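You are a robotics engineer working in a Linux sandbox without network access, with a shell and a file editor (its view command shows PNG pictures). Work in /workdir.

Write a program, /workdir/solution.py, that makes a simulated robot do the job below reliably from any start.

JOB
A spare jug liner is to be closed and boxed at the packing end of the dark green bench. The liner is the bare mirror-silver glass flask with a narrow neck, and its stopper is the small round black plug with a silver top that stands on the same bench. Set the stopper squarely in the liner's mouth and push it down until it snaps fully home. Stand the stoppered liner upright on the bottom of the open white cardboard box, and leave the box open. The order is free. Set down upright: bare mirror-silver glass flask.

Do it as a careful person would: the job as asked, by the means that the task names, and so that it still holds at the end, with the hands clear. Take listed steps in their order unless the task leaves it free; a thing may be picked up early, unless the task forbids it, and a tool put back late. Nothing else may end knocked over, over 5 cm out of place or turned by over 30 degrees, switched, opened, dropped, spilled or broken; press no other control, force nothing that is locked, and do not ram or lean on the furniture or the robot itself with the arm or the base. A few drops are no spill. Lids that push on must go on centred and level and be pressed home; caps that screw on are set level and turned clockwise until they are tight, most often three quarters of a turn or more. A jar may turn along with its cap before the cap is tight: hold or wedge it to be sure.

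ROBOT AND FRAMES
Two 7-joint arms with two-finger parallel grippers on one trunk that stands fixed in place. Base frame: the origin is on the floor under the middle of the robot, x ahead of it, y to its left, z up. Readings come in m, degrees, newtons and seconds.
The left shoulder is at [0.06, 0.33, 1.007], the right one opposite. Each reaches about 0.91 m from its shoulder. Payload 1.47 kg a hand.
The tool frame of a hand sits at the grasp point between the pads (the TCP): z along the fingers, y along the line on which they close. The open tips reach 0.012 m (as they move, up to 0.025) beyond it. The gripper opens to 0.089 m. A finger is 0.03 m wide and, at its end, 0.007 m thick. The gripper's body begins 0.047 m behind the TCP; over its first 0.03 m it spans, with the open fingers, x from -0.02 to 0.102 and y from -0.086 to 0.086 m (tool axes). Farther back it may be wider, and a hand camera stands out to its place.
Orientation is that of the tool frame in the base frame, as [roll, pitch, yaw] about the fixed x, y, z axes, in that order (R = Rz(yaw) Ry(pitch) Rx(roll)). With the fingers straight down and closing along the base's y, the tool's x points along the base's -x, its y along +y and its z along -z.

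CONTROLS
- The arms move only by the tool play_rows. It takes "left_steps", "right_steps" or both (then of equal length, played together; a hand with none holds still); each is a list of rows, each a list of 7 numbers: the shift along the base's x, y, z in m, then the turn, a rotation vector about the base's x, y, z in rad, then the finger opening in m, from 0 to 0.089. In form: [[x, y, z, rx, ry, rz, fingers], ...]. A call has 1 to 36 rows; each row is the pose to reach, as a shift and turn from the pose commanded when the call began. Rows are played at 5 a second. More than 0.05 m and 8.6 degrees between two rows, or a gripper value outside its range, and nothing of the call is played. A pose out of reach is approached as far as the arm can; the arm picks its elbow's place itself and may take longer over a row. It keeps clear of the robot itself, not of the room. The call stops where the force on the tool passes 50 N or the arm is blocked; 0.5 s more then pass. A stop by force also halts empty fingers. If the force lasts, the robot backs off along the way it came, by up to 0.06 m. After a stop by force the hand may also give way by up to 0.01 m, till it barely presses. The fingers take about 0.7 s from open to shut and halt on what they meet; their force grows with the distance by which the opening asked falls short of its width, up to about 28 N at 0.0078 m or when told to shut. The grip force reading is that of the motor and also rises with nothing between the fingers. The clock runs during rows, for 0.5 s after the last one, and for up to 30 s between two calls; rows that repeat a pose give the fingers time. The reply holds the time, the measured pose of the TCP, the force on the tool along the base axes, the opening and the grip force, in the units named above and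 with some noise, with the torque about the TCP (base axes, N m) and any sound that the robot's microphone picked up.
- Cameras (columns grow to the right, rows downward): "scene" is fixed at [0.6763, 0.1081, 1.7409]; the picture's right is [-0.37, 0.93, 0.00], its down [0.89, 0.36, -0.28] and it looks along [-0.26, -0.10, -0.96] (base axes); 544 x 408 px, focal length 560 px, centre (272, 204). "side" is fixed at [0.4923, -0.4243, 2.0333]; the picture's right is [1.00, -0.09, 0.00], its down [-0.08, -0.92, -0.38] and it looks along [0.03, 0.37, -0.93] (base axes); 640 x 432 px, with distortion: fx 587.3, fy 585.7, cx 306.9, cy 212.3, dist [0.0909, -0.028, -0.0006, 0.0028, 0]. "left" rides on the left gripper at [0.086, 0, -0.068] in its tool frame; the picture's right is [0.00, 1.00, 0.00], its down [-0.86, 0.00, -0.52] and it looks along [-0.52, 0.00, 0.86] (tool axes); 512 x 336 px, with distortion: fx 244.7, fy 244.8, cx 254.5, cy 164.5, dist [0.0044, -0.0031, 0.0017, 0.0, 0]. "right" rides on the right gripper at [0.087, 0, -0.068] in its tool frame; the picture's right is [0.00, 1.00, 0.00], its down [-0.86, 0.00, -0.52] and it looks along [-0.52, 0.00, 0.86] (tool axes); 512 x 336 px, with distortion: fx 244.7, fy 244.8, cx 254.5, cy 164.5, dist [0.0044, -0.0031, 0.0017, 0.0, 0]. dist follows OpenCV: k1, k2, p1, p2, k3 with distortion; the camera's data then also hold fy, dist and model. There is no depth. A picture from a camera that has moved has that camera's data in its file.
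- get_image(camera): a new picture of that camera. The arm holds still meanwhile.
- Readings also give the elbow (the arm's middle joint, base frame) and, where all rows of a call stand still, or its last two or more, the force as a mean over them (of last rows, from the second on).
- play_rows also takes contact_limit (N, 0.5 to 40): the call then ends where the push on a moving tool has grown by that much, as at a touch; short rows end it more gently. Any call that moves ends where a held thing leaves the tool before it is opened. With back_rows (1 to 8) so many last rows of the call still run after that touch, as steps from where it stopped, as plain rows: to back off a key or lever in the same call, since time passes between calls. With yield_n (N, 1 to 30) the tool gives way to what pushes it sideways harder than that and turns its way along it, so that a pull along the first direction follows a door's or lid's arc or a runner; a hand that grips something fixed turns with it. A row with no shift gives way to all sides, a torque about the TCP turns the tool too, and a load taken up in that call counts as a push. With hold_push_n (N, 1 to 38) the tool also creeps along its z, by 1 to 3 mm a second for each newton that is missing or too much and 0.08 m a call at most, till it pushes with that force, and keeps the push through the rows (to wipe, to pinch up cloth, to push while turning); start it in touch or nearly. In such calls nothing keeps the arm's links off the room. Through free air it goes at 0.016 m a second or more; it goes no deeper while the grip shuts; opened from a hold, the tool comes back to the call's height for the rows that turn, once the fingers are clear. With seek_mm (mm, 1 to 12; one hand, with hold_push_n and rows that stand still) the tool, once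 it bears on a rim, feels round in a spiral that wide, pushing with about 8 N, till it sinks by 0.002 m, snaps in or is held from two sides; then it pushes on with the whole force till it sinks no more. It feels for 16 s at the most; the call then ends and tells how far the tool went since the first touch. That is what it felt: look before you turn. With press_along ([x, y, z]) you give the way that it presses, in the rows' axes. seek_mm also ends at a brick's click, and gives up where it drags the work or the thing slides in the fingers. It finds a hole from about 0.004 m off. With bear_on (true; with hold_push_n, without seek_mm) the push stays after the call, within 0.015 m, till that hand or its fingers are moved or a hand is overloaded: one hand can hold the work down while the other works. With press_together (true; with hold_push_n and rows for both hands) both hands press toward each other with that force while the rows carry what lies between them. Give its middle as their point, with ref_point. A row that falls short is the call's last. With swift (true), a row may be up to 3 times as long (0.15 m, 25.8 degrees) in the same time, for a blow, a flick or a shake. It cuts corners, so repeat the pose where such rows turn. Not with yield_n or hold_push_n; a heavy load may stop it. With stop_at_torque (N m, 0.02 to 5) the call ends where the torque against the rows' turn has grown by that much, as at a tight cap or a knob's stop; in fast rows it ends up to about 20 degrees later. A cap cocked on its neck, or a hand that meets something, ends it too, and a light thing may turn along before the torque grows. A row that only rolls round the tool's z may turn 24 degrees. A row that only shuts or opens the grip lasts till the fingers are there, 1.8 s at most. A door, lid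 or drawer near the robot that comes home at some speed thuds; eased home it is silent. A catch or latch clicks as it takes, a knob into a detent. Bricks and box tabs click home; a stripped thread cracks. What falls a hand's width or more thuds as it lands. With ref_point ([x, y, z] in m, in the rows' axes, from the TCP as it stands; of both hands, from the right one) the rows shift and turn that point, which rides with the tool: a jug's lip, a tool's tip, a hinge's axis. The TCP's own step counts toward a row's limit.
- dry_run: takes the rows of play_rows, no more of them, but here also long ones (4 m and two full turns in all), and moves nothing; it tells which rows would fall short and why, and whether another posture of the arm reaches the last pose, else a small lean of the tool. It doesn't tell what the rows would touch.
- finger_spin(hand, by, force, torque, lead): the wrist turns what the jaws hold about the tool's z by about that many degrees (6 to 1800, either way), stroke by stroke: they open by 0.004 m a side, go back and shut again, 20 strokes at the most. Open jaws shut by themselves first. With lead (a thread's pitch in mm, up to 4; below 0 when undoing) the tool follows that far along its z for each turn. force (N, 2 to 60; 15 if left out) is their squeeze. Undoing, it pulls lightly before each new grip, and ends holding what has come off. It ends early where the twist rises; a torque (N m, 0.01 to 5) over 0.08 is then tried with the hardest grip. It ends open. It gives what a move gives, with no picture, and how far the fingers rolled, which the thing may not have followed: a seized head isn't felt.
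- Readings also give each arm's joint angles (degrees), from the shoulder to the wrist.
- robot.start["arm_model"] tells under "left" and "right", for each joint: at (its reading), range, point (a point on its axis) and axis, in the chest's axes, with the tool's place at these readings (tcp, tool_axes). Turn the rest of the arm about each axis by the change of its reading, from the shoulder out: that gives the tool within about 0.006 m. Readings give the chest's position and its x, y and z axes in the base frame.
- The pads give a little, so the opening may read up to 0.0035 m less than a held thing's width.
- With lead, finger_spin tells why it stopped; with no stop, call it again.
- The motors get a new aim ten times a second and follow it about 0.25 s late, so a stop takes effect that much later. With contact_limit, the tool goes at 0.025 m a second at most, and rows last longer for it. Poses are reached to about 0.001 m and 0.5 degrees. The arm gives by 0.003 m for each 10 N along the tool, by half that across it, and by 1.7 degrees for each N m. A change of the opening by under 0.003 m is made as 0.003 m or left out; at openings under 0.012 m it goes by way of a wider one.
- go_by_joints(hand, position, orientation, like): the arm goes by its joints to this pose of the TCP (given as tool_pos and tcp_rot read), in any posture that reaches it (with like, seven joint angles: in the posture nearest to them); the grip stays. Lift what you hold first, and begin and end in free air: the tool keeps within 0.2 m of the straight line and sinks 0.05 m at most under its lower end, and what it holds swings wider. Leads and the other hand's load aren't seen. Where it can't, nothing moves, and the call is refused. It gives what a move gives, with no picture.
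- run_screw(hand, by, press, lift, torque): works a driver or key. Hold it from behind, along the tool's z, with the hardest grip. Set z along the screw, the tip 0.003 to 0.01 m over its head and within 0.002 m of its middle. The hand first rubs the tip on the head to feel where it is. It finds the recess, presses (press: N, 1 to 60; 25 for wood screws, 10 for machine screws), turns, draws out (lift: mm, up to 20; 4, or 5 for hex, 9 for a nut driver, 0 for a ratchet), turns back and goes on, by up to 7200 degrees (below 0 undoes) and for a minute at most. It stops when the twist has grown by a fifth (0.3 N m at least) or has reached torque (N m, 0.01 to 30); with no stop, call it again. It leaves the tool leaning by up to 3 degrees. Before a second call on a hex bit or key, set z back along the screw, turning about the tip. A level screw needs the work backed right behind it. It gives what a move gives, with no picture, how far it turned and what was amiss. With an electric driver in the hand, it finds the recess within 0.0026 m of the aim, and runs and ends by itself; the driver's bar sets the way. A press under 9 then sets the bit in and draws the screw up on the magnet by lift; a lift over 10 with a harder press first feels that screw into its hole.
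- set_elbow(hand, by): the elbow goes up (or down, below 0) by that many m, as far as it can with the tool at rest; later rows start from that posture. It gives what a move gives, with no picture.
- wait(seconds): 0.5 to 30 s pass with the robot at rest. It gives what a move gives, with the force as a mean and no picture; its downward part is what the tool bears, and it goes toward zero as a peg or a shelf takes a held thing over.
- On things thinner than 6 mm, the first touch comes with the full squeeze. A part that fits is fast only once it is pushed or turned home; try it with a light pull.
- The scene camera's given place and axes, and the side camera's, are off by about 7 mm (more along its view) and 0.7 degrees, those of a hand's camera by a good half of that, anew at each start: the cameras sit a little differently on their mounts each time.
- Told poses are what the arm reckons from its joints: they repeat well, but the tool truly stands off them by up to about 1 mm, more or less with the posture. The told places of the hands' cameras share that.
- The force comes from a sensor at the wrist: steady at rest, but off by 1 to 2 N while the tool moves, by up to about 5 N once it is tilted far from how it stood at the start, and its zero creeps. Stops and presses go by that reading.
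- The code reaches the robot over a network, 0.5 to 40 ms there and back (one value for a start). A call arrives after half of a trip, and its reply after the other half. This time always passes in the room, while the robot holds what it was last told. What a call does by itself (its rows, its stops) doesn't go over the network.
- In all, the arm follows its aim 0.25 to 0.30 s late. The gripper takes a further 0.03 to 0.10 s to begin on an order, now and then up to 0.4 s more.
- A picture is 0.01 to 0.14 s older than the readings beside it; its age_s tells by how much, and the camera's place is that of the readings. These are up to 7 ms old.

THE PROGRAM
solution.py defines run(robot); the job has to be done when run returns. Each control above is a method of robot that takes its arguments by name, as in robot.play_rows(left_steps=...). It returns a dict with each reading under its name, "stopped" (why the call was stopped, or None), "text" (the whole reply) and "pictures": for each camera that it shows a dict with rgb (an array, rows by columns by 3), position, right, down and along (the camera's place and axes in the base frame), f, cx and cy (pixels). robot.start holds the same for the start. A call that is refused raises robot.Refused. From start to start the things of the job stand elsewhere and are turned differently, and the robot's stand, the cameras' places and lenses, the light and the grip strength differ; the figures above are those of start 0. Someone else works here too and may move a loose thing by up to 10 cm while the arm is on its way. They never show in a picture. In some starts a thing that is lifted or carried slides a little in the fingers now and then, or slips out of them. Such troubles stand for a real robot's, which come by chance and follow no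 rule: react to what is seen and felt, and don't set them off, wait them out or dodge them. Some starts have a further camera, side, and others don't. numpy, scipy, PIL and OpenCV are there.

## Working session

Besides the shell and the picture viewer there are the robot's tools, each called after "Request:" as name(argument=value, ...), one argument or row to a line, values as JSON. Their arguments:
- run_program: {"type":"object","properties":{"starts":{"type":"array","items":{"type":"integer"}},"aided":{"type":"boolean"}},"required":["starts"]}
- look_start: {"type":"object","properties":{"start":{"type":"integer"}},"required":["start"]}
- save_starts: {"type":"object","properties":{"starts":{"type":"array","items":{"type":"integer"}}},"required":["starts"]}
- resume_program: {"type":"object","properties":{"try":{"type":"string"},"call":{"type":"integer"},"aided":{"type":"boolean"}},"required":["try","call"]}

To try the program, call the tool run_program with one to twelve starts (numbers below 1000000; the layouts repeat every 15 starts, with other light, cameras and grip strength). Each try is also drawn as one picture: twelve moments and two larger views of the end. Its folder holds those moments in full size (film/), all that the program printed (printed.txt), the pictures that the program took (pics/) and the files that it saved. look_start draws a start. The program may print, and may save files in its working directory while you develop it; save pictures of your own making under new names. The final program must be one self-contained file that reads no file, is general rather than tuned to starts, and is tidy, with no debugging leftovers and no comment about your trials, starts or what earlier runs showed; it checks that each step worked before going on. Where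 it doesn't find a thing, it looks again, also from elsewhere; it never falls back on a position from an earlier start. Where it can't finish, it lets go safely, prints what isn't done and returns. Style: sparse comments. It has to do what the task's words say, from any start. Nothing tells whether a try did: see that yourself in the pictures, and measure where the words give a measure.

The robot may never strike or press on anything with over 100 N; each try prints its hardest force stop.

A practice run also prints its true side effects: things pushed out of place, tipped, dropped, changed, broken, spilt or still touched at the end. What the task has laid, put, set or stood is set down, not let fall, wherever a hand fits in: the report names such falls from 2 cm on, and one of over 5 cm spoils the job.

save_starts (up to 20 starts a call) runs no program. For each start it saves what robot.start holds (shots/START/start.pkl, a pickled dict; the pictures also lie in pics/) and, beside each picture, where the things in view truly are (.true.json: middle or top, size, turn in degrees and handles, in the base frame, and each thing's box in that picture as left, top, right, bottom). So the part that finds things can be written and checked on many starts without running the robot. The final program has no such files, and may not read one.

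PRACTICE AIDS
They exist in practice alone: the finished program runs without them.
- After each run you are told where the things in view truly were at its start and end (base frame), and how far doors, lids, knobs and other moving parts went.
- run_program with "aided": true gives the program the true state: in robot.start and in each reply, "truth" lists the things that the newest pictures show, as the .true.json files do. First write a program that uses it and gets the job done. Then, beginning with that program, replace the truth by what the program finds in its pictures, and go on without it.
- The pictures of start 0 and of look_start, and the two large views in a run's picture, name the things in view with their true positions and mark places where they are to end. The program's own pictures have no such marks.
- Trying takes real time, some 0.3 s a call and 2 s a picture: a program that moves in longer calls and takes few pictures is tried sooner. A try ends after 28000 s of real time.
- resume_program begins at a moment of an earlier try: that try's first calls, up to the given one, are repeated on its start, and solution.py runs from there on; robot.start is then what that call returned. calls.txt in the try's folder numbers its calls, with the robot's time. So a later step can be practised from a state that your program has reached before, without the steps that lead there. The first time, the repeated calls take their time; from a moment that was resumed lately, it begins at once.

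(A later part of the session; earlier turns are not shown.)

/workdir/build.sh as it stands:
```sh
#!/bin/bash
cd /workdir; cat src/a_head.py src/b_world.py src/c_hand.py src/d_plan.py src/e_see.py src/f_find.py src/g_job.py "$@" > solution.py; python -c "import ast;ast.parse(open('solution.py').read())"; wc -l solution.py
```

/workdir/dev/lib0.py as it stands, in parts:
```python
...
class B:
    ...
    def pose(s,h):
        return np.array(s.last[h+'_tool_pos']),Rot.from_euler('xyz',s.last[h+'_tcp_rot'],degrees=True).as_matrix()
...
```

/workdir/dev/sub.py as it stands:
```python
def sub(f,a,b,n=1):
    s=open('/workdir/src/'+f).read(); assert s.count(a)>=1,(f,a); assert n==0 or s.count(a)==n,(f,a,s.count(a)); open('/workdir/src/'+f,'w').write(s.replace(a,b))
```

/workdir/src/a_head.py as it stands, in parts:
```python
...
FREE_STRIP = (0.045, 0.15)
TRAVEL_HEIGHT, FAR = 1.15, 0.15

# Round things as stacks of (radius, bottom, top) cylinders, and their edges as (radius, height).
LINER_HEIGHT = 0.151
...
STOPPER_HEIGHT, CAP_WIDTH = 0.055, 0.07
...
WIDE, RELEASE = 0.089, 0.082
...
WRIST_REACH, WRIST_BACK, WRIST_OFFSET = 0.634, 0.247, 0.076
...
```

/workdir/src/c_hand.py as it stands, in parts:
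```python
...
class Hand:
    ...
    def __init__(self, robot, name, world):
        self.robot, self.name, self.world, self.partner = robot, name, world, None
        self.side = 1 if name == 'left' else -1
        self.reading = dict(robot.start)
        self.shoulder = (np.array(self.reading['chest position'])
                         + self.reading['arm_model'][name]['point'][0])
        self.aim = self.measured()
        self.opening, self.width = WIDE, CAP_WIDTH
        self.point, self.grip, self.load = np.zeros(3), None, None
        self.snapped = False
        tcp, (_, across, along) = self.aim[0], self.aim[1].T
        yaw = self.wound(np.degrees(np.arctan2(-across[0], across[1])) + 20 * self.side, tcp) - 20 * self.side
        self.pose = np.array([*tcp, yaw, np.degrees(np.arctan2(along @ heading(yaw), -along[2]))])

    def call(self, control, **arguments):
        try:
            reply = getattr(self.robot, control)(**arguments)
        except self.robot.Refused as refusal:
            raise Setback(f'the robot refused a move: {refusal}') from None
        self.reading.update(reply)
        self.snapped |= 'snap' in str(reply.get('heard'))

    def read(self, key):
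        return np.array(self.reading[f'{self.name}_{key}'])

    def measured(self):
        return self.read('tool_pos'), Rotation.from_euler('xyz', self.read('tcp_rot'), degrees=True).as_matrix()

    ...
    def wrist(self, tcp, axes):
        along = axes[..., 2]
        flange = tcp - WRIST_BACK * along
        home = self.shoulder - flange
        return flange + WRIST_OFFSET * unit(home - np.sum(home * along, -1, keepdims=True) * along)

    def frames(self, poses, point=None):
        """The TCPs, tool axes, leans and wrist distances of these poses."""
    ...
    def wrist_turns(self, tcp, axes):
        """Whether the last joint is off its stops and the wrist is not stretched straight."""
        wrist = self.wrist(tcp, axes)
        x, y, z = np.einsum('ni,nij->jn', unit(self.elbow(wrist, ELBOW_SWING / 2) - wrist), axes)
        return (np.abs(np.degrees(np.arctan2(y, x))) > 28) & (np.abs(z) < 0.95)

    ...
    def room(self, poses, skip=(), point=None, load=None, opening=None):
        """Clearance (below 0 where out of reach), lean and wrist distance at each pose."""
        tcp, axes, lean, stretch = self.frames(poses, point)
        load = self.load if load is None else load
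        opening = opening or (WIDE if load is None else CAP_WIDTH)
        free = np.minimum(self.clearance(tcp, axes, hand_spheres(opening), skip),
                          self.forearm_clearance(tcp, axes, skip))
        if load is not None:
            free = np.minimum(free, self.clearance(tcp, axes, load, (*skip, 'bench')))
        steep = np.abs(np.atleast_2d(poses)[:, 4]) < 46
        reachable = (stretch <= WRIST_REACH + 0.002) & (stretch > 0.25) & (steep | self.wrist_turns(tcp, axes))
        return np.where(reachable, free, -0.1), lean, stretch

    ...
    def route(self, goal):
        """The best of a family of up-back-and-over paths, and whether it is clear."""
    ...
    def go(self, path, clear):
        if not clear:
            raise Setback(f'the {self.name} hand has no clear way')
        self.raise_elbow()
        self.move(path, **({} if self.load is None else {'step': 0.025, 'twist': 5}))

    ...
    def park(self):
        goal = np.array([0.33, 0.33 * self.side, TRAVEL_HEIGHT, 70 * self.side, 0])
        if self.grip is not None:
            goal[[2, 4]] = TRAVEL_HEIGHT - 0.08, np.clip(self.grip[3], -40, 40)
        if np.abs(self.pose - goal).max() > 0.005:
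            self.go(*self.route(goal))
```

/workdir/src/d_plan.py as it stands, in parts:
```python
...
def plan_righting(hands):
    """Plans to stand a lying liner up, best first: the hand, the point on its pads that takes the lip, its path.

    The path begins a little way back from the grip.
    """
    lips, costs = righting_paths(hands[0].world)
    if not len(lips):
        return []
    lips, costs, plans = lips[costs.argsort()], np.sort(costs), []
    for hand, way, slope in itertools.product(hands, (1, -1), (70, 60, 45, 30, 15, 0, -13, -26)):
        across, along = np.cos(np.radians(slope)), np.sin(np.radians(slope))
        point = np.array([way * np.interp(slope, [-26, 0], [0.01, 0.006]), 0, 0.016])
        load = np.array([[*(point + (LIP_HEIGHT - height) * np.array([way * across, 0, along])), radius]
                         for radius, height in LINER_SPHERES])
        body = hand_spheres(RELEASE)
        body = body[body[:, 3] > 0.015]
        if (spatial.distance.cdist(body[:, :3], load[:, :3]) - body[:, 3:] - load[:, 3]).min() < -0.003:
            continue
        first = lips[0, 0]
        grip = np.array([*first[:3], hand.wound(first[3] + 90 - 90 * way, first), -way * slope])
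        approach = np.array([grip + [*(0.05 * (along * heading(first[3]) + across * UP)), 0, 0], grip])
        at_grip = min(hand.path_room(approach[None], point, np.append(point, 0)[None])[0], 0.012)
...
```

```bash
cd /workdir && cat src/g_job.py
```

```text
# ---------------------------------------------------------------- the job

SURVEYS = [{'left': [(0.70, 0.32, 0), (0.62, 0.10, 0)], 'right': [(0.64, -0.02, 0), (0.66, -0.27, 0)]},
           {'left': [(0.62, 0.25, 120), (0.60, -0.02, 170)], 'right': [(0.60, 0.05, 150), (0.64, -0.2, 110)]}]
NEARBY = grid(np.arange(-12, 13) * 0.0015, np.arange(-12, 13) * 0.0015, [0])
SLIDES = grid(np.arange(-6, 7) * 0.0015, (-0.002, 0, 0.002), np.arange(-11, 6) * 0.0015, [0])
SWINGS = grid(np.arange(-7, 8) * 0.002, np.arange(-7, 8) * 0.002, [0], np.arange(-9, 10, 3))
BOX_SHIFTS = grid(np.arange(-5, 6) * 0.003, np.arange(-5, 6) * 0.003, (-3, 0, 3), [0], [0], [0], [0])
HOPS = sorted(0.0016 * grid(range(-3, 4), range(-3, 4)) @ heading([0, 60]), key=np.linalg.norm)[:31]


def footing(place):
    return Track(place, [0.05, 0.05, 0.0006])


class Job:
    def __init__(self, robot):
        self.robot, self.world = robot, World()
        self.hands = [Hand(robot, name, self.world) for name in ('left', 'right')]
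        self.hands[0].partner, self.hands[1].partner = self.hands[::-1]
        self.cameras = {name: Camera(0.008 if name in ('left', 'right') else 0.014)
                        for name in ('left', 'right', 'scene', *robot.start['pictures'])}
        self.closed = self.boxed = False
        self.origin, self.mirages, self.disturbed = None, [], False

    # ---- looking

    def look(self, name):
        camera = self.cameras[name]
        view = View(self.robot.get_image(camera=name)['pictures'][name], camera.mount, camera.doubt)
        for hand in self.hands:
            view.blind(hand.jaws() if hand.name == name else hand.body())
        return view

    def look_at(self, hand, target, distance, yaw, skip=(), tilt=0):
        """Bring the hand's camera to a view of the target; a load is measured and left out of the view."""
        hand.travel(plan_view(hand, target, distance, yaw, skip, tilt))
        return self.look_past_load(hand)

    def look_past_load(self, hand):
        view = self.look(hand.name)
        if hand.grip is not None:
            self.measure_grip(hand, view)
            view.blind(carried(hand.load, *hand.measured()))
        return view

    def measure_grip(self, hand, view):
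        if not hand.holds():
            raise Setback('the stopper has left the fingers')
        shape = stopper_shape(in_hand(*hand.measured()))

        def match(start, swing=0.01):
            return fit(shape, start, [0.005, 0.0007, 0.005, swing], [view])

        grip, support = match(nudge(shape, hand.grip, [view], SLIDES))
        if support < 0.55 or np.linalg.norm(grip[:3]) > 0.003:
            swung = [match(nudge(shape, hand.grip + [0, 0, 0, angle], [view], SLIDES), 3)
                     for angle in range(-15, 16, 3)]
            slid = [match(np.append(values[:3], hand.grip[3])) for values, _ in swung]
            grip, support = best_fit([(grip, support), *slid])
            if best_fit(swung)[1] > support + 0.06:
                grip, support = best_fit(swung)
        if support > 0.3:
            hand.hold(grip, self.closed)

    def locate(self, hand, shape, track, view):
        """Refine the place of a standing thing, and the camera's mount with it."""
        camera = self.cameras[hand.name]
        spread = [0.01, 0.01, 0.005, *track.spread[3:]]
        place, support = fit(shape, nudge(shape, track.values, [view], NEARBY), spread, [view])
        seen_before = any(t is track for t, _ in camera.sightings)
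        allowed = 0.006 if camera.calibrated else 0.018
        if support < 0.42 or (seen_before and np.linalg.norm((place - track.values)[:2]) > allowed):
            raise Setback('a thing is not where it was seen before')
        camera.learn(track, Sighting(shape, place, view))
        return track.values.copy()

    def walk_round(self, hand, shape, track, height):
        """Locate a thing from three sides, which calibrates the hand's camera; after that, one side will do."""
        camera = self.cameras[hand.name]
        camera.walks += 1
        for yaw in hand.yaws(track.values)[[16, 9, 2][2 * camera.calibrated:]]:
            self.locate(hand, shape, track, self.look_at(hand, track.values[:3] + height * UP, 0.16, yaw))
        camera.calibrated = True
        return track.values.copy()

    def walk_round_stopper(self, hand):
        world = self.world
        if world.tipped is None:
            self.place_stopper(self.walk_round(hand, stopper_shape(), footing(world.stopper), 0.05))
        else:
            track = Track(world.tipped, [0.05, 0.05, 0.001, 8, 3])
            world.tipped = self.walk_round(hand, stopper_shape(tipped), track, 0)

    def refit_box(self, views, spread):
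        box, support = fit(Box(), nudge(Box(), self.world.box, views, BOX_SHIFTS), spread, views, (6, 4, 3, 2))
        if support < 0.4:
            raise Setback('the box is not where it was seen before')
        self.world.box = box

    def inspect_box(self, hand):
        top = np.array([*self.world.box[:2], BENCH + 0.22])
        self.refit_box([self.look_at(hand, top, 0.3, hand.pose[3], ('box',))], [0.01, 0.01, 3, 2, 6, 2, 6])

    def survey(self):
        """Find everything afresh, from further places if need be."""
        for hand in self.hands:
            hand.park()
        views = [self.look(name) for name in self.cameras if name not in ('left', 'right')]
        for stations in SURVEYS:
            self.world.forget()
            for hand in self.hands:
                if hand.grip is None:
                    for x, y, aside in stations[hand.name]:
                        target = np.array([x, y, BENCH + 0.1])
                        views.append(self.look_at(hand, target, 0.45, hand.bearing(target) + hand.side * (35 + aside)))
                    hand.park()
            missing = self.interpret(views)
            if not missing:
                return
        self.mirages.clear()
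        raise Setback(f'the {missing} was not found')

    def interpret(self, views):
        """Fill the world from these views; gives the name of a thing that they do not show."""
        world = self.world
        yaws = np.arange(0, 180, 4.0)
        score, index, x, y = search(views, [box_template(yaw) for yaw in yaws], BENCH_AREA, 0.005, 2)[0]
        if score < 0.3:
            return 'box'
        near = [view for view in views if view.doubt < 0.01]
        world.box = fit(Box(), [x, y, yaws[index], *FLAP_ANGLES], [0.008, 0.008, 2, 1, 4, 1, 4], near, (7, 5, 3))[0]
        world.edge, jugs = find_edge(near), find_jugs(views, world.box, world.jugs)
        world.jugs = spatial.cKDTree(jugs) if len(jugs) else None

        def best(templates, usual, cell=0.002, slack=1, barred=()):
            """The best match as a share of a usual true one's score, with its template and place."""
            for score, index, x, y in search(views, templates, BENCH_AREA, cell, slack):
                in_jug = world.jugs is not None and world.jugs.query([x, y, BENCH + 0.11])[0] < 0.02
                if not in_jug and all(np.hypot(x - px, y - py) > 0.03 for px, py in barred):
                    return score / usual, index, np.array([x, y, BENCH])
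            return 0, 0, None

        holding = self.holder() is not None
        if holding and self.closed:
            return None
        cap, headings, guesses = [(CAP[1], 0), (DOME, -1)], np.arange(0, 360, 10.0), {}
        if not holding:
            guesses['closed'] = best([ring_template(BENCH + SEATED, cap)], 0.37)
        if not self.closed:
            guesses['open'] = best([ring_template(BENCH, [(RIM, -1), (MOUTH, 1)])], 0.53)
            guesses['lying'] = best([lying_template(yaw) for yaw in headings], 0.6, 0.004, 2, self.mirages)
        state = max(guesses, key=lambda name: guesses[name][0])
        share, index, place = guesses[state]
        if share < 0.63:
            return 'liner'
        if state == 'closed':
            self.closed = True
            self.place_stopper(place + SEATED * UP)
            return None
        if state == 'lying':
            world.fallen = np.array([*place[:2], BENCH + LINER_RADIUS, headings[index]])
        else:
            world.liner = place
        if not holding:
            share, _, place = best([ring_template(BENCH, cap)], 0.35, barred=self.mirages)
            if share < 0.63:
                place = find_dark_spot(views, world, self.mirages)
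            if place is None:
                return 'stopper'
            if share < 0.63 or self.disturbed:
                world.tipped = resting(place)
            else:
                world.stopper = place
        return None

    # ---- handling

    def choose_hand(self, plan_place, prepare):
        """The hand for the next carry, once its own camera has seen what matters."""
        prepared = []
        while True:
            hand, pose, free = plan_transfer(self.hands, plan_place)
            if hand in prepared:
                return hand, pose
            prepare(hand, free)
            prepared.append(hand)

    def place_stopper(self, foot):
        self.world.stopper = foot
        if self.closed:
            self.world.liner = foot - SEATED * UP

    def take(self, hand, pose, plan_place):
        """Grip the stopper by its cap and lift it; gives the weight that came with it."""
        world, shape, track = self.world, stopper_shape(), footing(self.world.stopper)
        view = self.look_at(hand, world.stopper + 0.05 * UP, 0.15, pose[3])
        self.place_stopper(self.locate(hand, shape, track, view))
        pose = plan_transfer([hand], plan_place)[1]
        hand.travel(raised(pose, 0.05))
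        self.place_stopper(self.locate(hand, shape, track, self.look(hand.name)))
        pose[:2] = world.stopper[:2]
        empty = hand.force()
        hand.move([raised(pose, 0.04), pose], step=0.012, contact_limit=5)
        hand.grasp('cap', CAP_WIDTH - 0.005, CAP_WIDTH + 0.005)
        self.origin = world.stopper.copy()
        self.measure_first_grip(hand, pose[4])
        world.stopper = None
        if self.closed:
            world.liner = None
        hand.move(raised(hand.pose, 0.015), step=0.006)
        return (empty - hand.force())[2]

    def measure_first_grip(self, hand, tilt):
        """The stopper still stands, centred by the jaws, which also tells about the camera's mount."""
        view, shape = self.look(hand.name), stopper_shape(in_hand(*hand.measured()))
        height = self.world.stopper[2] + GRIP_HEIGHT - hand.measured()[0][2]
        track = Track([0, 0, height, tilt], [0.005, 0.0005, 0.0007, 0.5])
        grip, support = fit(shape, nudge(shape, track.values, [view], SLIDES), [0.005, 0.002, 0.004, 0.5], [view])
        if support > 0.4 and np.abs(grip - track.values)[:3].max() < 0.005:
            self.cameras[hand.name].learn(track, Sighting(shape, grip, view))
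        hand.hold(track.values.copy(), self.closed)

    def put_back(self, hand):
        """Set what the hand holds down on the bench."""
        world = self.world
        _, pose, free = plan_set_down(hand, hand.grip, self.origin, self.closed)
        if free < 0.001:
            raise Setback('there is no room to set the load down')
        hand.travel(raised(pose, 0.035))
        hand.touch_down(raised(pose, -0.012))
        foot, axes = in_hand(*hand.aim)(hand.grip)
        if self.closed:
            self.place_stopper(np.append(foot[:2], BENCH + SEATED))
        else:
            world.tipped = resting(foot + GRIP_HEIGHT * axes[:, 2])
        hand.let_go()

    def plan_end(self, hand, plan_place):
        _, end, free = plan_place(hand, hand.grip, hand.pose[3])
        if free < 0.001:
            self.put_back(hand)
            raise Setback('the grip leaves no room for the hand')
        return end

    def nearest(self, place):
        return max(self.hands, key=lambda hand: hand.side * place[1])

    def locate_fallen(self):
        """The mirror's outline is faint, so it takes a calibrated camera and three views from the mouth's side."""
        shape, mouth = lying_shape(), self.world.fallen
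        hand = self.nearest(mouth)
        camera = self.cameras[hand.name]
        if not camera.calibrated and camera.walks < 2:
            self.walk_round_stopper(hand)
        yaws = sorted(hand.wound(mouth[3] + np.array([130, 180, 230]), mouth), key=lambda yaw: abs(yaw - hand.pose[3]))
        views = [self.look_at(hand, mouth[:3], 0.18, yaw, tilt=15) for yaw in yaws]
        values, support = fit(shape, nudge(shape, mouth, views, SWINGS), [0.01, 0.01, 0.001, 6], views, (6, 4, 3, 2))
        if support < 0.33:
            self.mirages.append(mouth[:2])
            raise Setback('the liner does not lie where it seemed to')
        self.world.fallen = values

    def locate_tipped(self):
        """Find out how the stopper rests."""
        world, shape, place = self.world, stopper_shape(tipped), self.world.tipped[:2]
        hand = self.nearest(place)
        guesses = [resting(place), resting(place, ON_HEAD)]
        guesses += [resting(place, ON_SIDE, yaw) for yaw in range(0, 360, 15)]
        for yaw in hand.yaws(place)[[2, 8, 14]]:
            views = [self.look_at(hand, np.append(place, BENCH + 0.03), 0.18, yaw)]
            cap, support = best_fit(fit(shape, nudge(shape, guess, views, 1.5 * NEARBY), [0.01, 0.01, 0.001, 8, 5],
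                                        views, (6, 4, 3, 2)) for guess in guesses)
            if support > 0.45:
                world.stopper, world.tipped = (np.append(cap[:2], BENCH), None) if cap[4] > 60 else (None, cap)
                return
        self.mirages.append(place)
        raise Setback('the stopper does not lie where it seemed to')

    def move_stopper(self):
        """Set the stopper down in a free place: more upright if a grip allows that, else just as it rests."""
        world = self.world
        cap = resting(world.stopper) if world.tipped is None else world.tipped
        middle = cap[:3] - 0.012 * tipped(cap)[1][:, 2]
        plan = plan_upturn(self.hands, cap) or plan_upturn(self.hands, resting(middle))
        if plan is None:
            raise Setback('no hand has room to take the stopper')
        hand, pose, grip = plan
        hand.travel(raised(pose, 0.06))
        hand.move(pose, step=0.01, contact_limit=4)
        hand.grasp('stopper', 0.045, 0.08)
        self.origin, world.stopper, world.tipped = cap, None, None
        hand.hold(grip)
        hand.move(raised(hand.pose, 0.03), step=0.01)
        self.put_back(hand)
        self.locate_tipped()

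    def reach_for_lip(self):
        for hand, point, path in plan_righting(self.hands):
            hand.set_point(point)
            if hand.route(path[0])[1]:
                hand.travel(path[0])
                if hand.reaches(path[1:]):
                    return hand, path
            hand.hold(None)
        raise Setback('no hand has room to stand the liner up')

    def stand_liner_up(self):
        """Take a lying liner by its lip and roll it upright on its round bottom."""
        world = self.world
        self.locate_fallen()
        if world.distance(world.fallen[:3], ('bench', 'box', 'liner')) < 0.13 and not plan_righting(self.hands):
            self.move_stopper()
        hand, path = self.reach_for_lip()
        hand.fingers(RELEASE)
        hand.move(path[1], step=0.008, contact_limit=4)
        hand.grasp("liner's lip", LIP_WIDTH - 0.005, LIP_WIDTH + 0.008)
        hand.move(path[2:], step=0.01, twist=3)
        hand.touch_down(raised(path[-1], -0.013))
        world.fallen, world.liner = None, np.array([*path[-1, :2], BENCH])
        hand.fingers(LIP_WIDTH + 0.008)
        hand.let_go(RELEASE, (0, -30, 30, -60, 60, -85, 85))
        hand.rise()
        hand.fingers(WIDE)

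    def close_liner(self, hand):
        world, rim = self.world, rim_shape()

        def prepare(hand, free):
            world.liner = self.walk_round(hand, rim, footing(world.liner), LINER_HEIGHT)
            if free < 0.018 and box_distance(world.liner + LINER_HEIGHT * UP, world.box) < 0.15:
                self.inspect_box(hand)

        if hand is None:
            hand, pose = self.choose_hand(plan_insert, prepare)
            self.take(hand, pose, plan_insert)
        else:
            prepare(hand, 1)
        view = self.look_at(hand, world.liner + LINER_HEIGHT * UP, 0.185, self.plan_end(hand, plan_insert)[3])
        world.liner = self.locate(hand, rim, footing(world.liner), view)
        end = self.plan_end(hand, plan_insert)
        hand.travel(raised(end, 0.04))
        self.enter_mouth(hand, end)
        snapped = hand.press(33)
        self.closed = True
        self.place_stopper(np.array([*hand.pose[:2], BENCH + SEATED]))
        hand.let_go()
        if not snapped:
            self.press_with_tips(hand)

    def enter_mouth(self, hand, end):
        """Lower the plug into the mouth; where it lands on the rim, feel round for the opening."""
        above = 0.021
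        if 0 < fit(rim_shape(), self.world.liner, [0.001] * 3, [self.look_past_load(hand)])[1] < 0.4:
            raise Setback('the mouth is no longer under the plug')
        hand.follow(raised(np.append(end[:4], hand.grip[3]), above), step=0.005, contact_limit=3)
        self.look_past_load(hand)
        for hop in HOPS:
            aim = np.array([*(end[:3] + hop), end[3], hand.grip[3]])
            hand.move([raised(hand.pose, end[2] + above - hand.pose[2]), raised(aim, above)], step=0.005)
            hand.trim()
            height = hand.touch_down(raised(aim, -0.01)) - 0.01
            if height > 0.006:
                self.look_past_load(hand)
                height = hand.pose[2] - end[2]
            if -0.005 < height < 0.007:
                return
            if not 0 < height < 0.021:
                break
            above = height + 0.004
        hand.move(raised(hand.pose, 0.03), step=0.01)
        self.cameras[hand.name].reset()
        raise Setback('the plug did not find the mouth')

    def press_with_tips(self, hand):
        """Push on the stopper's top with the shut fingers, which cannot slide along it."""
        tilt = hand.pose[4]
        hand.fingers(0)
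        hand.set_point([0.011 * np.clip(tilt / 10, -1, 1), 0, 0.025])
        top = np.array([*(self.world.stopper + STOPPER_HEIGHT * UP), *hand.pose[3:]])
        hand.move(raised(top, 0.018), step=0.01)
        if not hand.follow(raised(top, -0.008), step=0.003, contact_limit=3):
            hand.press(38)
        hand.move(raised(top, 0.04), step=0.01)
        hand.set_point(np.zeros(3))
        hand.fingers(WIDE)

    def box_liner(self, hand):
        world = self.world

        def prepare(hand, _):
            if not self.cameras[hand.name].calibrated:
                self.walk_round_stopper(hand)
            self.inspect_box(hand)

        if hand is None:
            hand, pose = self.choose_hand(plan_boxing, prepare)
            if self.take(hand, pose, plan_boxing) < 1.5:
                if hand.holds():
                    self.closed, world.liner = False, self.origin - SEATED * UP
                    hand.hold(hand.grip)
                    hand.move(raised(hand.pose, 0.03), step=0.01)
                raise Setback('the liner did not come up with its stopper')
        hand.travel(raised(self.plan_end(hand, plan_boxing), BOX_RISE))
        self.refit_box([self.look_past_load(hand)], [0.005, 0.005, 1.5, 1, 1, 1, 1])
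        end = self.plan_end(hand, plan_boxing)
        hand.travel(raised(end, BOX_RISE))
        hand.move(raised(end, 0.035), step=0.015, twist=3, contact_limit=7)
        self.look_past_load(hand)
        if abs(hand.grip[3] - end[4]) > 6:
            raise Setback('the liner has swung in the fingers')
        if hand.touch_down(raised(end, -0.012)) > 0.042:
            raise Setback('the liner came to rest above the bottom of the box')
        self.place_stopper(np.array([*end[:2], BENCH + BOX_FLOOR + SEATED]))
        hand.let_go(RELEASE)
        hand.move(raised(hand.pose, 0.06), step=0.02)
        self.locate(hand, stopper_shape(), footing(world.stopper), self.look(hand.name))

    def stands_in_box(self):
        box, liner = self.world.box, self.world.liner
        if liner is None or not self.closed:
            return False
        offset = liner - [*box[:2], 0]
        return abs(offset @ heading(box[2])) < 0.06 and abs(offset @ heading(box[2] + 90)) < 0.04

    def holder(self):
        return next((hand for hand in self.hands if hand.grip is not None), None)

    def work(self):
        world = self.world
        self.survey()
        if world.fallen is not None and self.holder():
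            self.put_back(self.holder())
        if world.tipped is not None:
            self.locate_tipped()
        if world.fallen is not None:
            self.stand_liner_up()
        for _ in range(4):
            if world.tipped is not None:
                self.move_stopper()
        if world.tipped is not None:
            raise Setback('the stopper does not stay upright')
        if not self.closed:
            self.close_liner(self.holder())
        if not self.stands_in_box():
            self.box_liner(self.holder())
        self.boxed = self.stands_in_box()

    def back_off(self):
        """Let things settle, open a hand that has lost its load, and rise clear of the bench."""
        for hand in self.hands:
            hand.force()
            if hand.opening == 0 and not (hand.grip is not None and hand.holds()):
                hand.call('wait', seconds=2)
                hand.hold(None)
                hand.fingers(RELEASE)
            if hand.grip is None:
                hand.hold(None)
            hand.rise()
            hand.opening = WIDE if hand.grip is None else 0


def run(robot):
    job = Job(robot)
    for _ in range(7):
        try:
            job.back_off()
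            job.work()
            break
        except (Setback, ValueError, cv2.error) as setback:
            job.disturbed = True
            print(f'Setback: {setback}.')
    for step in (lambda: job.holder() and job.put_back(job.holder()), job.back_off, *(hand.park for hand in job.hands)):
        try:
            step()
        except (Setback, ValueError, cv2.error) as setback:
            print(f'While clearing up: {setback}.')
    if job.boxed:
        print('Done: the stoppered liner stands upright in the open box.')
    else:
        print(f'Not done: the liner is not {"" if job.closed else "stoppered and not "}standing in the box.')
```

```bash
cd /workdir && cat dev/sub.py dev/mc_out.py; cat src/z_dev.py; ls runs | tail -30
```

```text
def sub(f,a,b,n=1):
    s=open('/workdir/src/'+f).read(); assert s.count(a)>=1,(f,a); assert n==0 or s.count(a)==n,(f,a,s.count(a)); open('/workdir/src/'+f,'w').write(s.replace(a,b))
import sys,pickle,json,glob,numpy as np
from multiprocessing import Pool
ns={}
exec(''.join(open(f'src/{n}.py').read() for n in 'a_head b_world c_hand d_plan e_see f_find g_job'.split()),ns)
globals().update({k:v for k,v in ns.items() if not k.startswith('__')})
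np.set_printoptions(precision=3,suppress=True,linewidth=200)
def truth(s):
    T={}
    for f in glob.glob(f'shots/{s}/pics/*.true.json'):
        j=json.load(open(f))
        for t in (j if isinstance(j,list) else j['things']): T.setdefault(t['name'],t)
    return T
def one(a):
    s,seed=a; rng=np.random.default_rng(1000*s+seed); T=truth(s)
    class R: start=pickle.load(open(f'shots/{s}/start.pkl','rb'))
    w=World(); b=T['jug box']; w.box=np.array([*b['centre'][:2],b['yaw'],40,25,40,35.]); st=T['jug stopper']['centre']; w.edge=st[0]-0.095
    L=np.array(T['bare glass liner']['centre'])
    while True:
        d=rng.uniform(0,360); mid=L+rng.uniform(0.04,0.11)*heading(d); yaw=d+180+rng.normal()*80
        w.fallen=np.array([*(mid+0.075*heading(yaw))[:2],BENCH+LINER_RADIUS,yaw])
        c=carried(np.array([(0,0,h,r) for r,h in LINER_SPHERES]),*lying(w.fallen))
        if (box_distance(c[:,:3],w.box)-c[:,3]).min()>-0.003 and mid[0]>w.edge+0.01: break
    hands=[Hand(R,n,w) for n in ('left','right')]
    for h in hands: h.pose=np.array([0.33,0.33*h.side,TRAVEL_HEIGHT,70*h.side,0.])
    lipbox=float(box_distance(w.fallen[:3],w.box))
    for h,point,path in plan_righting(hands):
        h.point=point
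        if h.route(path[0])[1]: break
    else: return s,seed,'noplan',lipbox,w.fallen,w.box[:3],len(plan_righting(hands)),round(w.edge,3)
    w.fallen,w.liner=None,np.array([*path[-1,:2],BENCH])
    h.pose=raised(path[-1],-0.005); t,ax=h.frames(h.pose)[:2]; h.aim=(t[0],ax[0]); mins=[]
    def follow(p,**k):
        c=[h.pose,*np.atleast_2d(p)]; fine=np.concatenate([np.linspace(x,y,25) for x,y in zip(c,c[1:])])
        mins.append(round(float(h.room(fine,('liner',),opening=RELEASE)[0].min()),3))
        f=h.room(fine,opening=RELEASE)[0]; mins.append(round(float(f.min() if len(mins)>1 or f.min()<f[0]-0.002 else 0.099),3))
        h.pose=c[-1].copy(); return True
    h.follow=follow; h.fingers=lambda o:None; h.raise_elbow=lambda:None
    h.let_go(RELEASE,(0,-30,30,-60,60,-85,85)); h.rise()
    try: h.park()
    except Setback: mins.append(-1)
    return s,seed,'ok',lipbox,mins,h.name,path[-1]
if __name__=='__main__':
    with Pool(4) as p: r=p.map(one,[(s,k) for s in range(15) for k in range(int(sys.argv[1]))])
    pickle.dump(r,open('dev/mc_out.pkl','wb'))
    no=[x for x in r if x[2]=='noplan']; ok=[x for x in r if x[2]=='ok']
    print(len(r),'noplan',len(no),np.sort([round(x[3],3) for x in no]))
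    for x in sorted(no,key=lambda x:x[3]): print(x[0],x[1],round(x[3],3),*x[4:])
    bad=[x for x in ok if min(x[4])<0.004]; print('bad exit',len(bad))
    for x in bad[:12]: print(x)


import pickle, time, builtins, traceback
LOG=open('log.txt','w')
def log(*a): builtins.print(*a,file=LOG,flush=True)
def print(*a): builtins.print(*a); log(*a)
np.set_printoptions(precision=4,suppress=True,linewidth=200)
PICS=[]; JOB=[]
class Spy:
    def __init__(s, robot):
        s.r, s.start, s.Refused, s.n, s.seen = robot, robot.start, robot.Refused, 0, {}
        s.last = {}; s.note(robot.start, 'start', {})
    def note(s, r, name, k):
        prev = s.last; s.last = {**s.last, **r}
        for t in r.get('truth', []):
            if t['name'] in ('bare glass liner', 'jug stopper', 'jug box'):
                o = s.seen.get(t['name'])
                if o and (np.linalg.norm(np.subtract(o['centre'], t['centre'])) > 0.004 or abs(o['tilt']-t['tilt'])>3):
                    rel = []
                    for h in ('left', 'right'):
                        f = lambda st, th: Rotation.from_euler('xyz', st[h + '_tcp_rot'], degrees=True).as_matrix().T @ (np.array(th['centre']) - st[h + '_tool_pos'])
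                        a, b = f(prev, o), f(s.last, t); rel.append((np.linalg.norm(a - b), a.round(3), b.round(3)))
                    m = min(rel, key=lambda x: x[0])
                    if m[0] > 0.003: log('ODD', s.n, s.last['t'], t['name'], o['centre'], t['centre'], 'tilt', t['tilt'], 'yaw', o['yaw'], t['yaw'], 'L', prev['left_tool_pos'], s.last['left_tool_pos'], 'R', prev['right_tool_pos'], s.last['right_tool_pos'], m[1], m[2])
            s.seen[t['name']] = t
        if r.get('heard') or r.get('stopped'): log('   call', s.n, s.last['t'], name, r.get('heard'), 'tilt', s.seen.get('bare glass liner',{}).get('tilt'), str(r.get('stopped'))[:110])
        if name == 'get_image':
            tag = '/'.join(f.name for f in traceback.extract_stack()[-7:-4] if f.name not in ('g', 'f'))
            PICS.append(dict(tag=tag, n=s.n, cam=k['camera'], pic=r['pictures'][k['camera']], truth=dict(s.seen), state={a: v for a, v in s.last.items() if a not in ('pictures', 'truth', 'text')}))
    def __getattr__(s, name):
        def f(**k):
            r = getattr(s.r, name)(**k); s.n += 1; s.note(r, name, k); return r
        return f
def traced(owner, name, show):
    old = owner[name] if isinstance(owner, dict) else getattr(owner, name)
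    def g(*a, **k):
        r = old(*a, **k); log(f'[{SPY.n}]', name, show(r, a)); return r
    owner.__setitem__(name, g) if isinstance(owner, dict) else setattr(owner, name, g)
G = globals()
traced(G, 'fit', lambda r, a: (type(a[0]).__name__, r[0], round(float(r[1]), 2)))
traced(G, 'search', lambda r, a: np.array(r)[:3].round(3).tolist())
traced(G, 'plan_transfer', lambda r, a: (r[0].name, r[1], round(r[2], 4)))
traced(G, 'plan_view', lambda r, a: r)
traced(G, 'plan_righting', lambda r, a: [(p[0].name, p[2][1], p[2][-1]) for p in r[:3]])
traced(Hand, 'reaches', lambda r, a: (r, a[0].reading['text'][:200]))
traced(G, 'plan_upturn', lambda r, a: r and (r[0].name, r[1], r[2]))
traced(G, 'plan_set_down', lambda r, a: r) if 0 else 0
traced(Job, 'put_back', lambda r, a: a[1].pose)
traced(G, 'find_dark_spot', lambda r, a: r)
traced(Job, 'locate_fallen', lambda r, a: (a[0].world.fallen, SPY.seen.get('bare glass liner',{}).get('centre')))
traced(Job, 'locate_tipped', lambda r, a: (a[0].world.tipped, a[0].world.stopper))
traced(Job, 'walk_round', lambda r, a: (a[1].name, r))
traced(Hand, 'grasp', lambda r, a: a[0].width)
traced(Job, 'measure_grip', lambda r, a: a[1].grip)
traced(Job, 'enter_mouth', lambda r, a: r)
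traced(G, 'find_edge', lambda r, a: r)
traced(G, 'find_jugs', lambda r, a: len(r))
traced(Job, 'plan_end', lambda r, a: r)
traced(Job, 'take', lambda r, a: r)
traced(Job, 'locate', lambda r, a: (r, a[0].cameras[a[1].name].mount))
traced(Hand, 'touch_down', lambda r, a: r)
traced(Hand, 'press', lambda r, a: r)
real_run = run
old_survey = Job.survey
def limited(self):
    self.surveys = getattr(self, 'surveys', 0) + 1
    if self.surveys > 6: raise Setback('dev limit')
    old_survey(self)
Job.survey = limited
def run(robot):
    global SPY
    SPY = Spy(robot)
    try: real_run(SPY)
    finally:
        pickle.dump(PICS, open('pics.pkl', 'wb')); log('cpu', time.process_time())
061_start110
061_start111
061_start112
061_start113
061_start114
061_start115
062_start105
063_start105
064_start105
065_start102
065_start111
065_start113
065_start116
065_start117
065_start118
066_start119
066_start120
066_start121
066_start122
066_start123
066_start124
066_start125
066_start126
066_start127
066_start128
066_start129
066_start130
067_start126
068_start126
069_start126
```

```bash
cd /workdir && python - <<'EOF'
import sys; sys.path.insert(0,'dev')
from sub import sub
sub('a_head.py', "TRAVEL_HEIGHT, FAR = 1.15, 0.15\n", "TRAVEL_HEIGHT, FAR = 1.15, 0.15\nPARKING, PARKING_RADIUS = np.array([0.33, 0.33]), 0.21\n")
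sub('c_hand.py', """        self.aim = self.measured()
        self.opening, self.width = WIDE, CAP_WIDTH
        self.point, self.grip, self.load = np.zeros(3), None, None
        self.snapped = False
        tcp,""", """        self.opening, self.width = WIDE, CAP_WIDTH
        self.point, self.grip, self.load = np.zeros(3), None, None
        self.snapped, self.posture = False, self.read('joint angles')
        self.reckon()

    def reckon(self):
        \"\"\"Take the place where the empty hand stands as its aim and pose.\"\"\"
        self.aim = self.measured()
        tcp,""")
sub('c_hand.py', """        reachable = (stretch <= WRIST_REACH + 0.002) & (stretch > 0.25) & (steep | self.wrist_turns(tcp, axes))
""", """        apart = np.linalg.norm(self.wrist(tcp, axes)[:, :2] - PARKING * [1, -self.side], axis=1)
        reachable = ((stretch <= WRIST_REACH + 0.002) & (stretch > 0.25) & (apart > PARKING_RADIUS)
                     & (steep | self.wrist_turns(tcp, axes)))
""")
sub('c_hand.py', """        goal = np.array([0.33, 0.33 * self.side, TRAVEL_HEIGHT, 70 * self.side, 0])
        if self.grip is not None:
            goal[[2, 4]] = TRAVEL_HEIGHT - 0.08, np.clip(self.grip[3], -40, 40)
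        if np.abs(self.pose - goal).max() > 0.005:
            self.go(*self.route(goal))
""", """        goal = np.array([*(PARKING * [1, self.side]), TRAVEL_HEIGHT, 70 * self.side, 0])
        if self.grip is not None:
            goal[[2, 4]] = TRAVEL_HEIGHT - 0.08, np.clip(self.grip[3], -40, 40)
        if np.abs(self.pose - goal).max() < 0.005:
            return
        path, clear = self.route(goal)
        try:
            self.go(path, clear)
        except Setback:
            aloft = self.grip is None and self.pose[2] > TRAVEL_HEIGHT - 0.02
            if self.reading['stopped'] or not (clear and aloft):
                raise
            self.unwind(goal)

    def unwind(self, goal):
        \"\"\"Go by the joints, for an arm that is caught in its posture.\"\"\"
        (tcp,), (axes,) = self.frames(goal)[:2]
        self.call('go_by_joints', hand=self.name, position=tcp.tolist(), like=self.posture.tolist(),
                  orientation=Rotation.from_matrix(axes).as_euler('xyz', degrees=True).tolist())
        self.reckon()
        self.go(*self.route(goal))
""")
sub('d_plan.py', """    for hand, way, slope in itertools.product(hands, (1, -1), (70, 60, 45, 30, 15, 0, -13, -26)):
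        across, along = np.cos(np.radians(slope)), np.sin(np.radians(slope))
        point = np.array([way * np.interp(slope, [-26, 0], [0.01, 0.006]), 0, 0.016])
""", """    for hand, way, slope in itertools.product(hands, (1, -1), (70, 60, 45, 30, 15, 0, -13, -26)):
        across, along = np.cos(np.radians(slope)), np.sin(np.radians(slope))
        point = np.array([way * np.interp(slope, [-26, 0], [0.01, 0.006]), 0,
                          np.interp(slope, [0, 15], [0.016, 0.01])])
""")
EOF
./build.sh; OMP_NUM_THREADS=1 python dev/mc_out.py 24 | cut -c1-200
```

```text
1652 solution.py
360 noplan 19 [0.012 0.016 0.027 0.028 0.028 0.031 0.035 0.037 0.037 0.04  0.046 0.053 0.054 0.059 0.059 0.064 0.067 0.078 0.086]
9 9 0.012 [  0.581  -0.094   0.796 299.579] [  0.675  -0.176 -72.   ] 0 0.505
7 1 0.016 [  0.602  -0.224   0.796 616.074] [  0.597  -0.315 -14.   ] 0 0.505
13 8 0.027 [  0.629  -0.172   0.796 333.693] [   0.598   -0.309 -133.   ] 0 0.455
0 13 0.028 [  0.611   0.009   0.796 567.972] [  0.606  -0.138 128.   ] 0 0.505
5 19 0.028 [  0.541  -0.088   0.796 332.486] [  0.549  -0.223 -61.   ] 0 0.455
12 9 0.031 [  0.577  -0.077   0.796 311.729] [  0.617  -0.202 161.   ] 0 0.505
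5 17 0.035 [  0.582  -0.073   0.796 250.499] [  0.549  -0.223 -61.   ] 0 0.455
3 8 0.037 [  0.677  -0.099   0.796 309.916] [  0.596  -0.22  -74.   ] 0 0.505
5 20 0.037 [  0.488  -0.107   0.796 285.011] [  0.549  -0.223 -61.   ] 0 0.455
4 2 0.04 [  0.52   -0.104   0.796 297.168] [  0.538  -0.24  -70.   ] 0 0.455
6 12 0.046 [  0.526  -0.103   0.796 575.718] [  0.619  -0.216 -67.   ] 0 0.455
9 21 0.053 [  0.578  -0.053   0.796 556.121] [  0.675  -0.176 -72.   ] 0 0.505
12 7 0.054 [  0.629  -0.07    0.796 343.159] [  0.617  -0.202 161.   ] 0 0.505
9 2 0.059 [  0.55   -0.056   0.796 579.553] [  0.675  -0.176 -72.   ] 1 0.505
9 13 0.059 [  0.662  -0.02    0.796 371.004] [  0.675  -0.176 -72.   ] 0 0.505
0 21 0.064 [  0.683  -0.012   0.796 318.296] [  0.606  -0.138 128.   ] 0 0.505
6 7 0.067 [  0.707  -0.065   0.796 678.572] [  0.619  -0.216 -67.   ] 0 0.455
6 15 0.078 [  0.724  -0.072   0.796 321.247] [  0.619  -0.216 -67.   ] 0 0.455
5 14 0.086 [  0.648  -0.072   0.796 689.665] [  0.549  -0.223 -61.   ] 1 0.455
bad exit 0
```

```bash
cd /workdir && ./build.sh src/z_dev.py; ls runs/066_start126 runs/066_start120; sed -n 55,64p runs/066_start126/calls.txt | cut -c1-160; grep -n "get_image\|wait" runs/066_start120/calls.txt | head -60 | cut -c1-100; cat runs/066_start120/printed.txt
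```

```text
1727 solution.py
runs/066_start120:
calls.txt
film
film.png
pics
printed.txt
solution.py

runs/066_start126:
calls.txt
film
film.png
pics
printed.txt
solution.py
55 98.7 s play_rows
56 102.1 s play_rows
57 103.7 s play_rows
58 105.9 s play_rows
59 107.8 s play_rows
60 107.8 s get_image
61 112.0 s play_rows
62 112.0 s get_image
63 115.2 s play_rows
64 115.2 s get_image
1:1 1.2 s wait
3:3 4.3 s wait
8:8 14.4 s get_image
9:9 14.4 s get_image
11:11 17.2 s get_image
13:13 19.4 s get_image
17:17 27.0 s get_image
19:19 29.3 s get_image
23:23 43.9 s get_image
25:25 48.0 s get_image
27:27 52.2 s get_image
30:30 55.7 s get_image
33:33 65.5 s get_image
34:34 66.8 s wait
37:37 71.1 s get_image
39:39 74.1 s wait
41:41 78.2 s get_image
42:42 79.4 s wait
44:44 82.7 s wait
47:47 94.1 s get_image
48:48 94.2 s get_image
50:50 97.6 s get_image
52:52 99.9 s get_image
59:59 117.8 s get_image
62:62 126.1 s get_image
65:65 129.5 s get_image
67:67 132.4 s get_image
75:75 153.6 s wait
76:76 156.1 s wait
79:79 162.8 s wait
81:81 165.8 s get_image
82:82 165.9 s get_image
84:84 168.6 s get_image
86:86 170.9 s get_image
89:89 177.0 s get_image
91:91 179.2 s get_image
94:94 189.5 s get_image
96:96 196.6 s get_image
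99:99 200.3 s get_image
101:101 204.4 s get_image
116:116 243.9 s get_image
118:118 247.1 s get_image
120:120 248.9 s get_image
121:121 250.4 s wait
124:124 254.9 s get_image
126:126 258.1 s wait
128:128 262.4 s get_image
130:130 264.6 s get_image
132:132 266.5 s get_image
136:136 272.4 s wait
149:149 297.4 s get_image
152:152 302.2 s get_image
155:155 308.6 s get_image
158:158 312.9 s get_image
160:160 318.4 s get_image
162:162 321.0 s get_image
163:163 322.4 s wait
166:166 326.8 s get_image
168:168 329.7 s wait
170:170 336.6 s get_image
Setback: a thing is not where it was seen before.
Setback: the left hand was stopped on its way (stopped in row 21 (left hand): the held thing left the tool; the commanded pose is now the measured one).
Done: the stoppered liner stands upright in the open box.
```

Request:
resume_program(
  try="066_start126",
  call=117,
)

```text
start 126: the program ran to its end; ended at 383 s after 91 calls; force stops 0; side effects: none; picture: runs/070_start126/film.png
truly, at the start (base frame, m): bare glass liner middle [0.6, 0.027, 0.825], turned -144.0 degrees; gift box top [0.619, -0.216, 0.753], turned -67.0 degrees; jug box front flap middle [0.533, -0.254, 0.998], turned to 35.0 degrees (shut -90.0, open 35.0); jug box left flap middle [0.572, -0.109, 0.993], turned to 40.0 degrees (shut -90.0, open 40.0); jug stopper middle [0.55, 0.24, 0.777], turned -90.0 degrees; jug box right flap middle [0.665, -0.323, 0.993], turned to 40.0 degrees (shut -90.0, open 40.0); jug box back flap middle [0.7, -0.181, 1.002], turned to 25.0 degrees (shut -90.0, open 35.0); silicone seal ring middle [0.698, 0.381, 0.922], turned -127.0 degrees; jug box middle [0.619, -0.216, 0.859], turned -67.0 degrees; vacuum jug middle [0.693, 0.366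, 0.852], turned 70.0 degrees; vacuum jug's liner middle [0.698, 0.381, 0.844], turned -127.0 degrees; silicone seal ring middle [0.649, 0.528, 0.923], turned 50.0 degrees; vacuum jug middle [0.658, 0.515, 0.852], turned 125.0 degrees; leak test card middle [0.68, 0.2, 0.75], turned -93.0 degrees; jug base middle [0.698, 0.381, 0.759], turned 70.0 degrees; packing paper middle [0.614, 0.49, 0.75], its own corners [[0.464, 0.67, 0.75], [0.464, 0.31, 0.75], [0.764, 0.31, 0.75], [0.764, 0.67, 0.75]], 100% lying open
truly, at the end (base frame, m): bare glass liner middle [0.619, -0.219, 0.828], turned -169.0 degrees; jug box front flap middle [0.533, -0.254, 0.998], turned to 35.0 degrees (shut -90.0, open 35.0); jug box left flap middle [0.572, -0.109, 0.993], turned to 40.0 degrees (shut -90.0, open 40.0); jug box right flap middle [0.665, -0.323, 0.993], turned to 40.0 degrees (shut -90.0, open 40.0); jug stopper middle [0.619, -0.219, 0.919], turned -88.0 degrees; jug box back flap middle [0.7, -0.181, 1.002], turned to 25.0 degrees (shut -90.0, open 35.0); silicone seal ring middle [0.698, 0.381, 0.922], turned -127.0 degrees; jug box middle [0.619, -0.216, 0.859], turned -67.0 degrees; silicone seal ring middle [0.649, 0.528, 0.923], turned 50.0 degrees
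truly, parts that move: jug box front flap turns from -90 (shut) to 35 (open) degrees: 35 at the start, 35 to 35 on the way, 35 at the end; jug box left flap turns from -90 (shut) to 40 (open) degrees: 40 at the start, 40 to 40 on the way, 40 at the end; jug box right flap turns from -90 (shut) to 40 (open) degrees: 40 at the start, 40 to 40 on the way, 40 at the end; jug box back flap turns from -90 (shut) to 35 (open) degrees: 25 at the start, 25 to 25 on the way, 25 at the end
Done: the stoppered liner stands upright in the open box.
```

```bash
cd /workdir && grep -n "go_by" runs/070_start126/calls.txt
```

```text
124:124 232.3 s go_by_joints
```

Request:
resume_program(
  try="066_start126",
  call=60,
)

```text
start 126: the program ran to its end; ended at 397 s after 155 calls; force stops 0; side effects: none; picture: runs/071_start126/film.png
truly, at the start (base frame, m): bare glass liner middle [0.6, 0.027, 0.825], turned -144.0 degrees; gift box top [0.619, -0.216, 0.753], turned -67.0 degrees; jug box front flap middle [0.533, -0.254, 0.998], turned to 35.0 degrees (shut -90.0, open 35.0); jug box left flap middle [0.572, -0.109, 0.993], turned to 40.0 degrees (shut -90.0, open 40.0); jug stopper middle [0.55, 0.24, 0.777], turned -90.0 degrees; jug box right flap middle [0.665, -0.323, 0.993], turned to 40.0 degrees (shut -90.0, open 40.0); jug box back flap middle [0.7, -0.181, 1.002], turned to 25.0 degrees (shut -90.0, open 35.0); silicone seal ring middle [0.698, 0.381, 0.922], turned -127.0 degrees; jug box middle [0.619, -0.216, 0.859], turned -67.0 degrees; vacuum jug middle [0.693, 0.366, 0.852], turned 70.0 degrees; vacuum jug's liner middle [0.698, 0.381, 0.844], turned -127.0 degrees; silicone seal ring middle [0.649, 0.528, 0.923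], turned 50.0 degrees; vacuum jug middle [0.658, 0.515, 0.852], turned 125.0 degrees; leak test card middle [0.68, 0.2, 0.75], turned -93.0 degrees; jug base middle [0.698, 0.381, 0.759], turned 70.0 degrees; packing paper middle [0.614, 0.49, 0.75], its own corners [[0.464, 0.67, 0.75], [0.464, 0.31, 0.75], [0.764, 0.31, 0.75], [0.764, 0.67, 0.75]], 100% lying open
truly, at the end (base frame, m): bare glass liner middle [0.618, -0.216, 0.828], turned 108.0 degrees; jug box front flap middle [0.533, -0.254, 0.998], turned to 35.0 degrees (shut -90.0, open 35.0); jug box left flap middle [0.572, -0.109, 0.993], turned to 40.0 degrees (shut -90.0, open 40.0); jug box right flap middle [0.665, -0.323, 0.993], turned to 40.0 degrees (shut -90.0, open 40.0); jug stopper middle [0.618, -0.216, 0.919], turned -165.0 degrees; jug box back flap middle [0.7, -0.181, 1.002], turned to 25.0 degrees (shut -90.0, open 35.0); silicone seal ring middle [0.698, 0.381, 0.922], turned -127.0 degrees; jug box middle [0.619, -0.216, 0.859], turned -67.0 degrees; silicone seal ring middle [0.649, 0.528, 0.923], turned 50.0 degrees
truly, parts that move: jug box front flap turns from -90 (shut) to 35 (open) degrees: 35 at the start, 35 to 35 on the way, 35 at the end; jug box left flap turns from -90 (shut) to 40 (open) degrees: 40 at the start, 40 to 40 on the way, 40 at the end; jug box right flap turns from -90 (shut) to 40 (open) degrees: 40 at the start, 40 to 40 on the way, 40 at the end; jug box back flap turns from -90 (shut) to 35 (open) degrees: 25 at the start, 25 to 25 on the way, 25 at the end
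Setback: the right hand was stopped on its way (stopped in row 8 (right hand): the held thing left the tool; the commanded pose is now the measured one).
Done: the stoppered liner stands upright in the open box.
```

Request:
resume_program(
  try="066_start120",
  call=48,
)

```text
start 120: the program ran to its end; ended at 435 s after 166 calls; force stops 0; side effects: liner tipped; stopper tipped; stopper on the floor; picture: runs/072_start120/film.png
truly, at the start (base frame, m): bare glass liner middle [0.611, 0.119, 0.825], turned -22.0 degrees; gift box top [0.606, -0.138, 0.753], turned 128.0 degrees; jug box back flap middle [0.536, -0.193, 1.002], turned to 25.0 degrees (shut -90.0, open 35.0); jug box right flap middle [0.534, -0.047, 0.993], turned to 40.0 degrees (shut -90.0, open 40.0); jug box front flap middle [0.68, -0.08, 0.998], turned to 35.0 degrees (shut -90.0, open 35.0); jug box left flap middle [0.678, -0.23, 0.993], turned to 40.0 degrees (shut -90.0, open 40.0); jug box middle [0.606, -0.138, 0.859], turned 128.0 degrees; jug stopper middle [0.6, 0.24, 0.777], turned -90.0 degrees; silicone seal ring middle [0.748, 0.381, 0.922], turned -127.0 degrees; vacuum jug middle [0.743, 0.366, 0.852], turned 70.0 degrees; vacuum jug's liner middle [0.748, 0.381, 0.844], turned -127.0 degrees; leak test card middle [0.73, 0.2, 0.75], turned -93.0 degrees; silicone seal ring middle [0.699, 0.528, 0.923], turned 50.0 degrees
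truly, at the end (base frame, m): bare glass liner middle [0.576, 0.054, 0.796], turned -35.0 degrees; gift box top [0.606, -0.138, 0.753], turned 128.0 degrees; jug box back flap middle [0.536, -0.193, 1.002], turned to 25.0 degrees (shut -90.0, open 35.0); jug box right flap middle [0.534, -0.047, 0.993], turned to 40.0 degrees (shut -90.0, open 40.0); jug box left flap middle [0.678, -0.23, 0.993], turned to 40.0 degrees (shut -90.0, open 40.0)
truly, parts that move: jug box back flap turns from -90 (shut) to 35 (open) degrees: 25 at the start, 25 to 25 on the way, 25 at the end; jug box right flap turns from -90 (shut) to 40 (open) degrees: 40 at the start, 40 to 40 on the way, 40 at the end; jug box front flap turns from -90 (shut) to 35 (open) degrees: 35 at the start, 35 to 35 on the way, 35 at the end; jug box left flap turns from -90 (shut) to 40 (open) degrees: 40 at the start, 40 to 40 on the way, 40 at the end
Setback: the stopper does not lie where it seemed to.
Setback: the stopper does not lie where it seemed to.
Setback: the stopper does not lie where it seemed to.
Setback: the stopper does not lie where it seemed to.
Setback: the stopper does not lie where it seemed to.
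Setback: the stopper does not lie where it seemed to.
Setback: dev limit.
Not done: the liner is not stoppered and not standing in the box.
```

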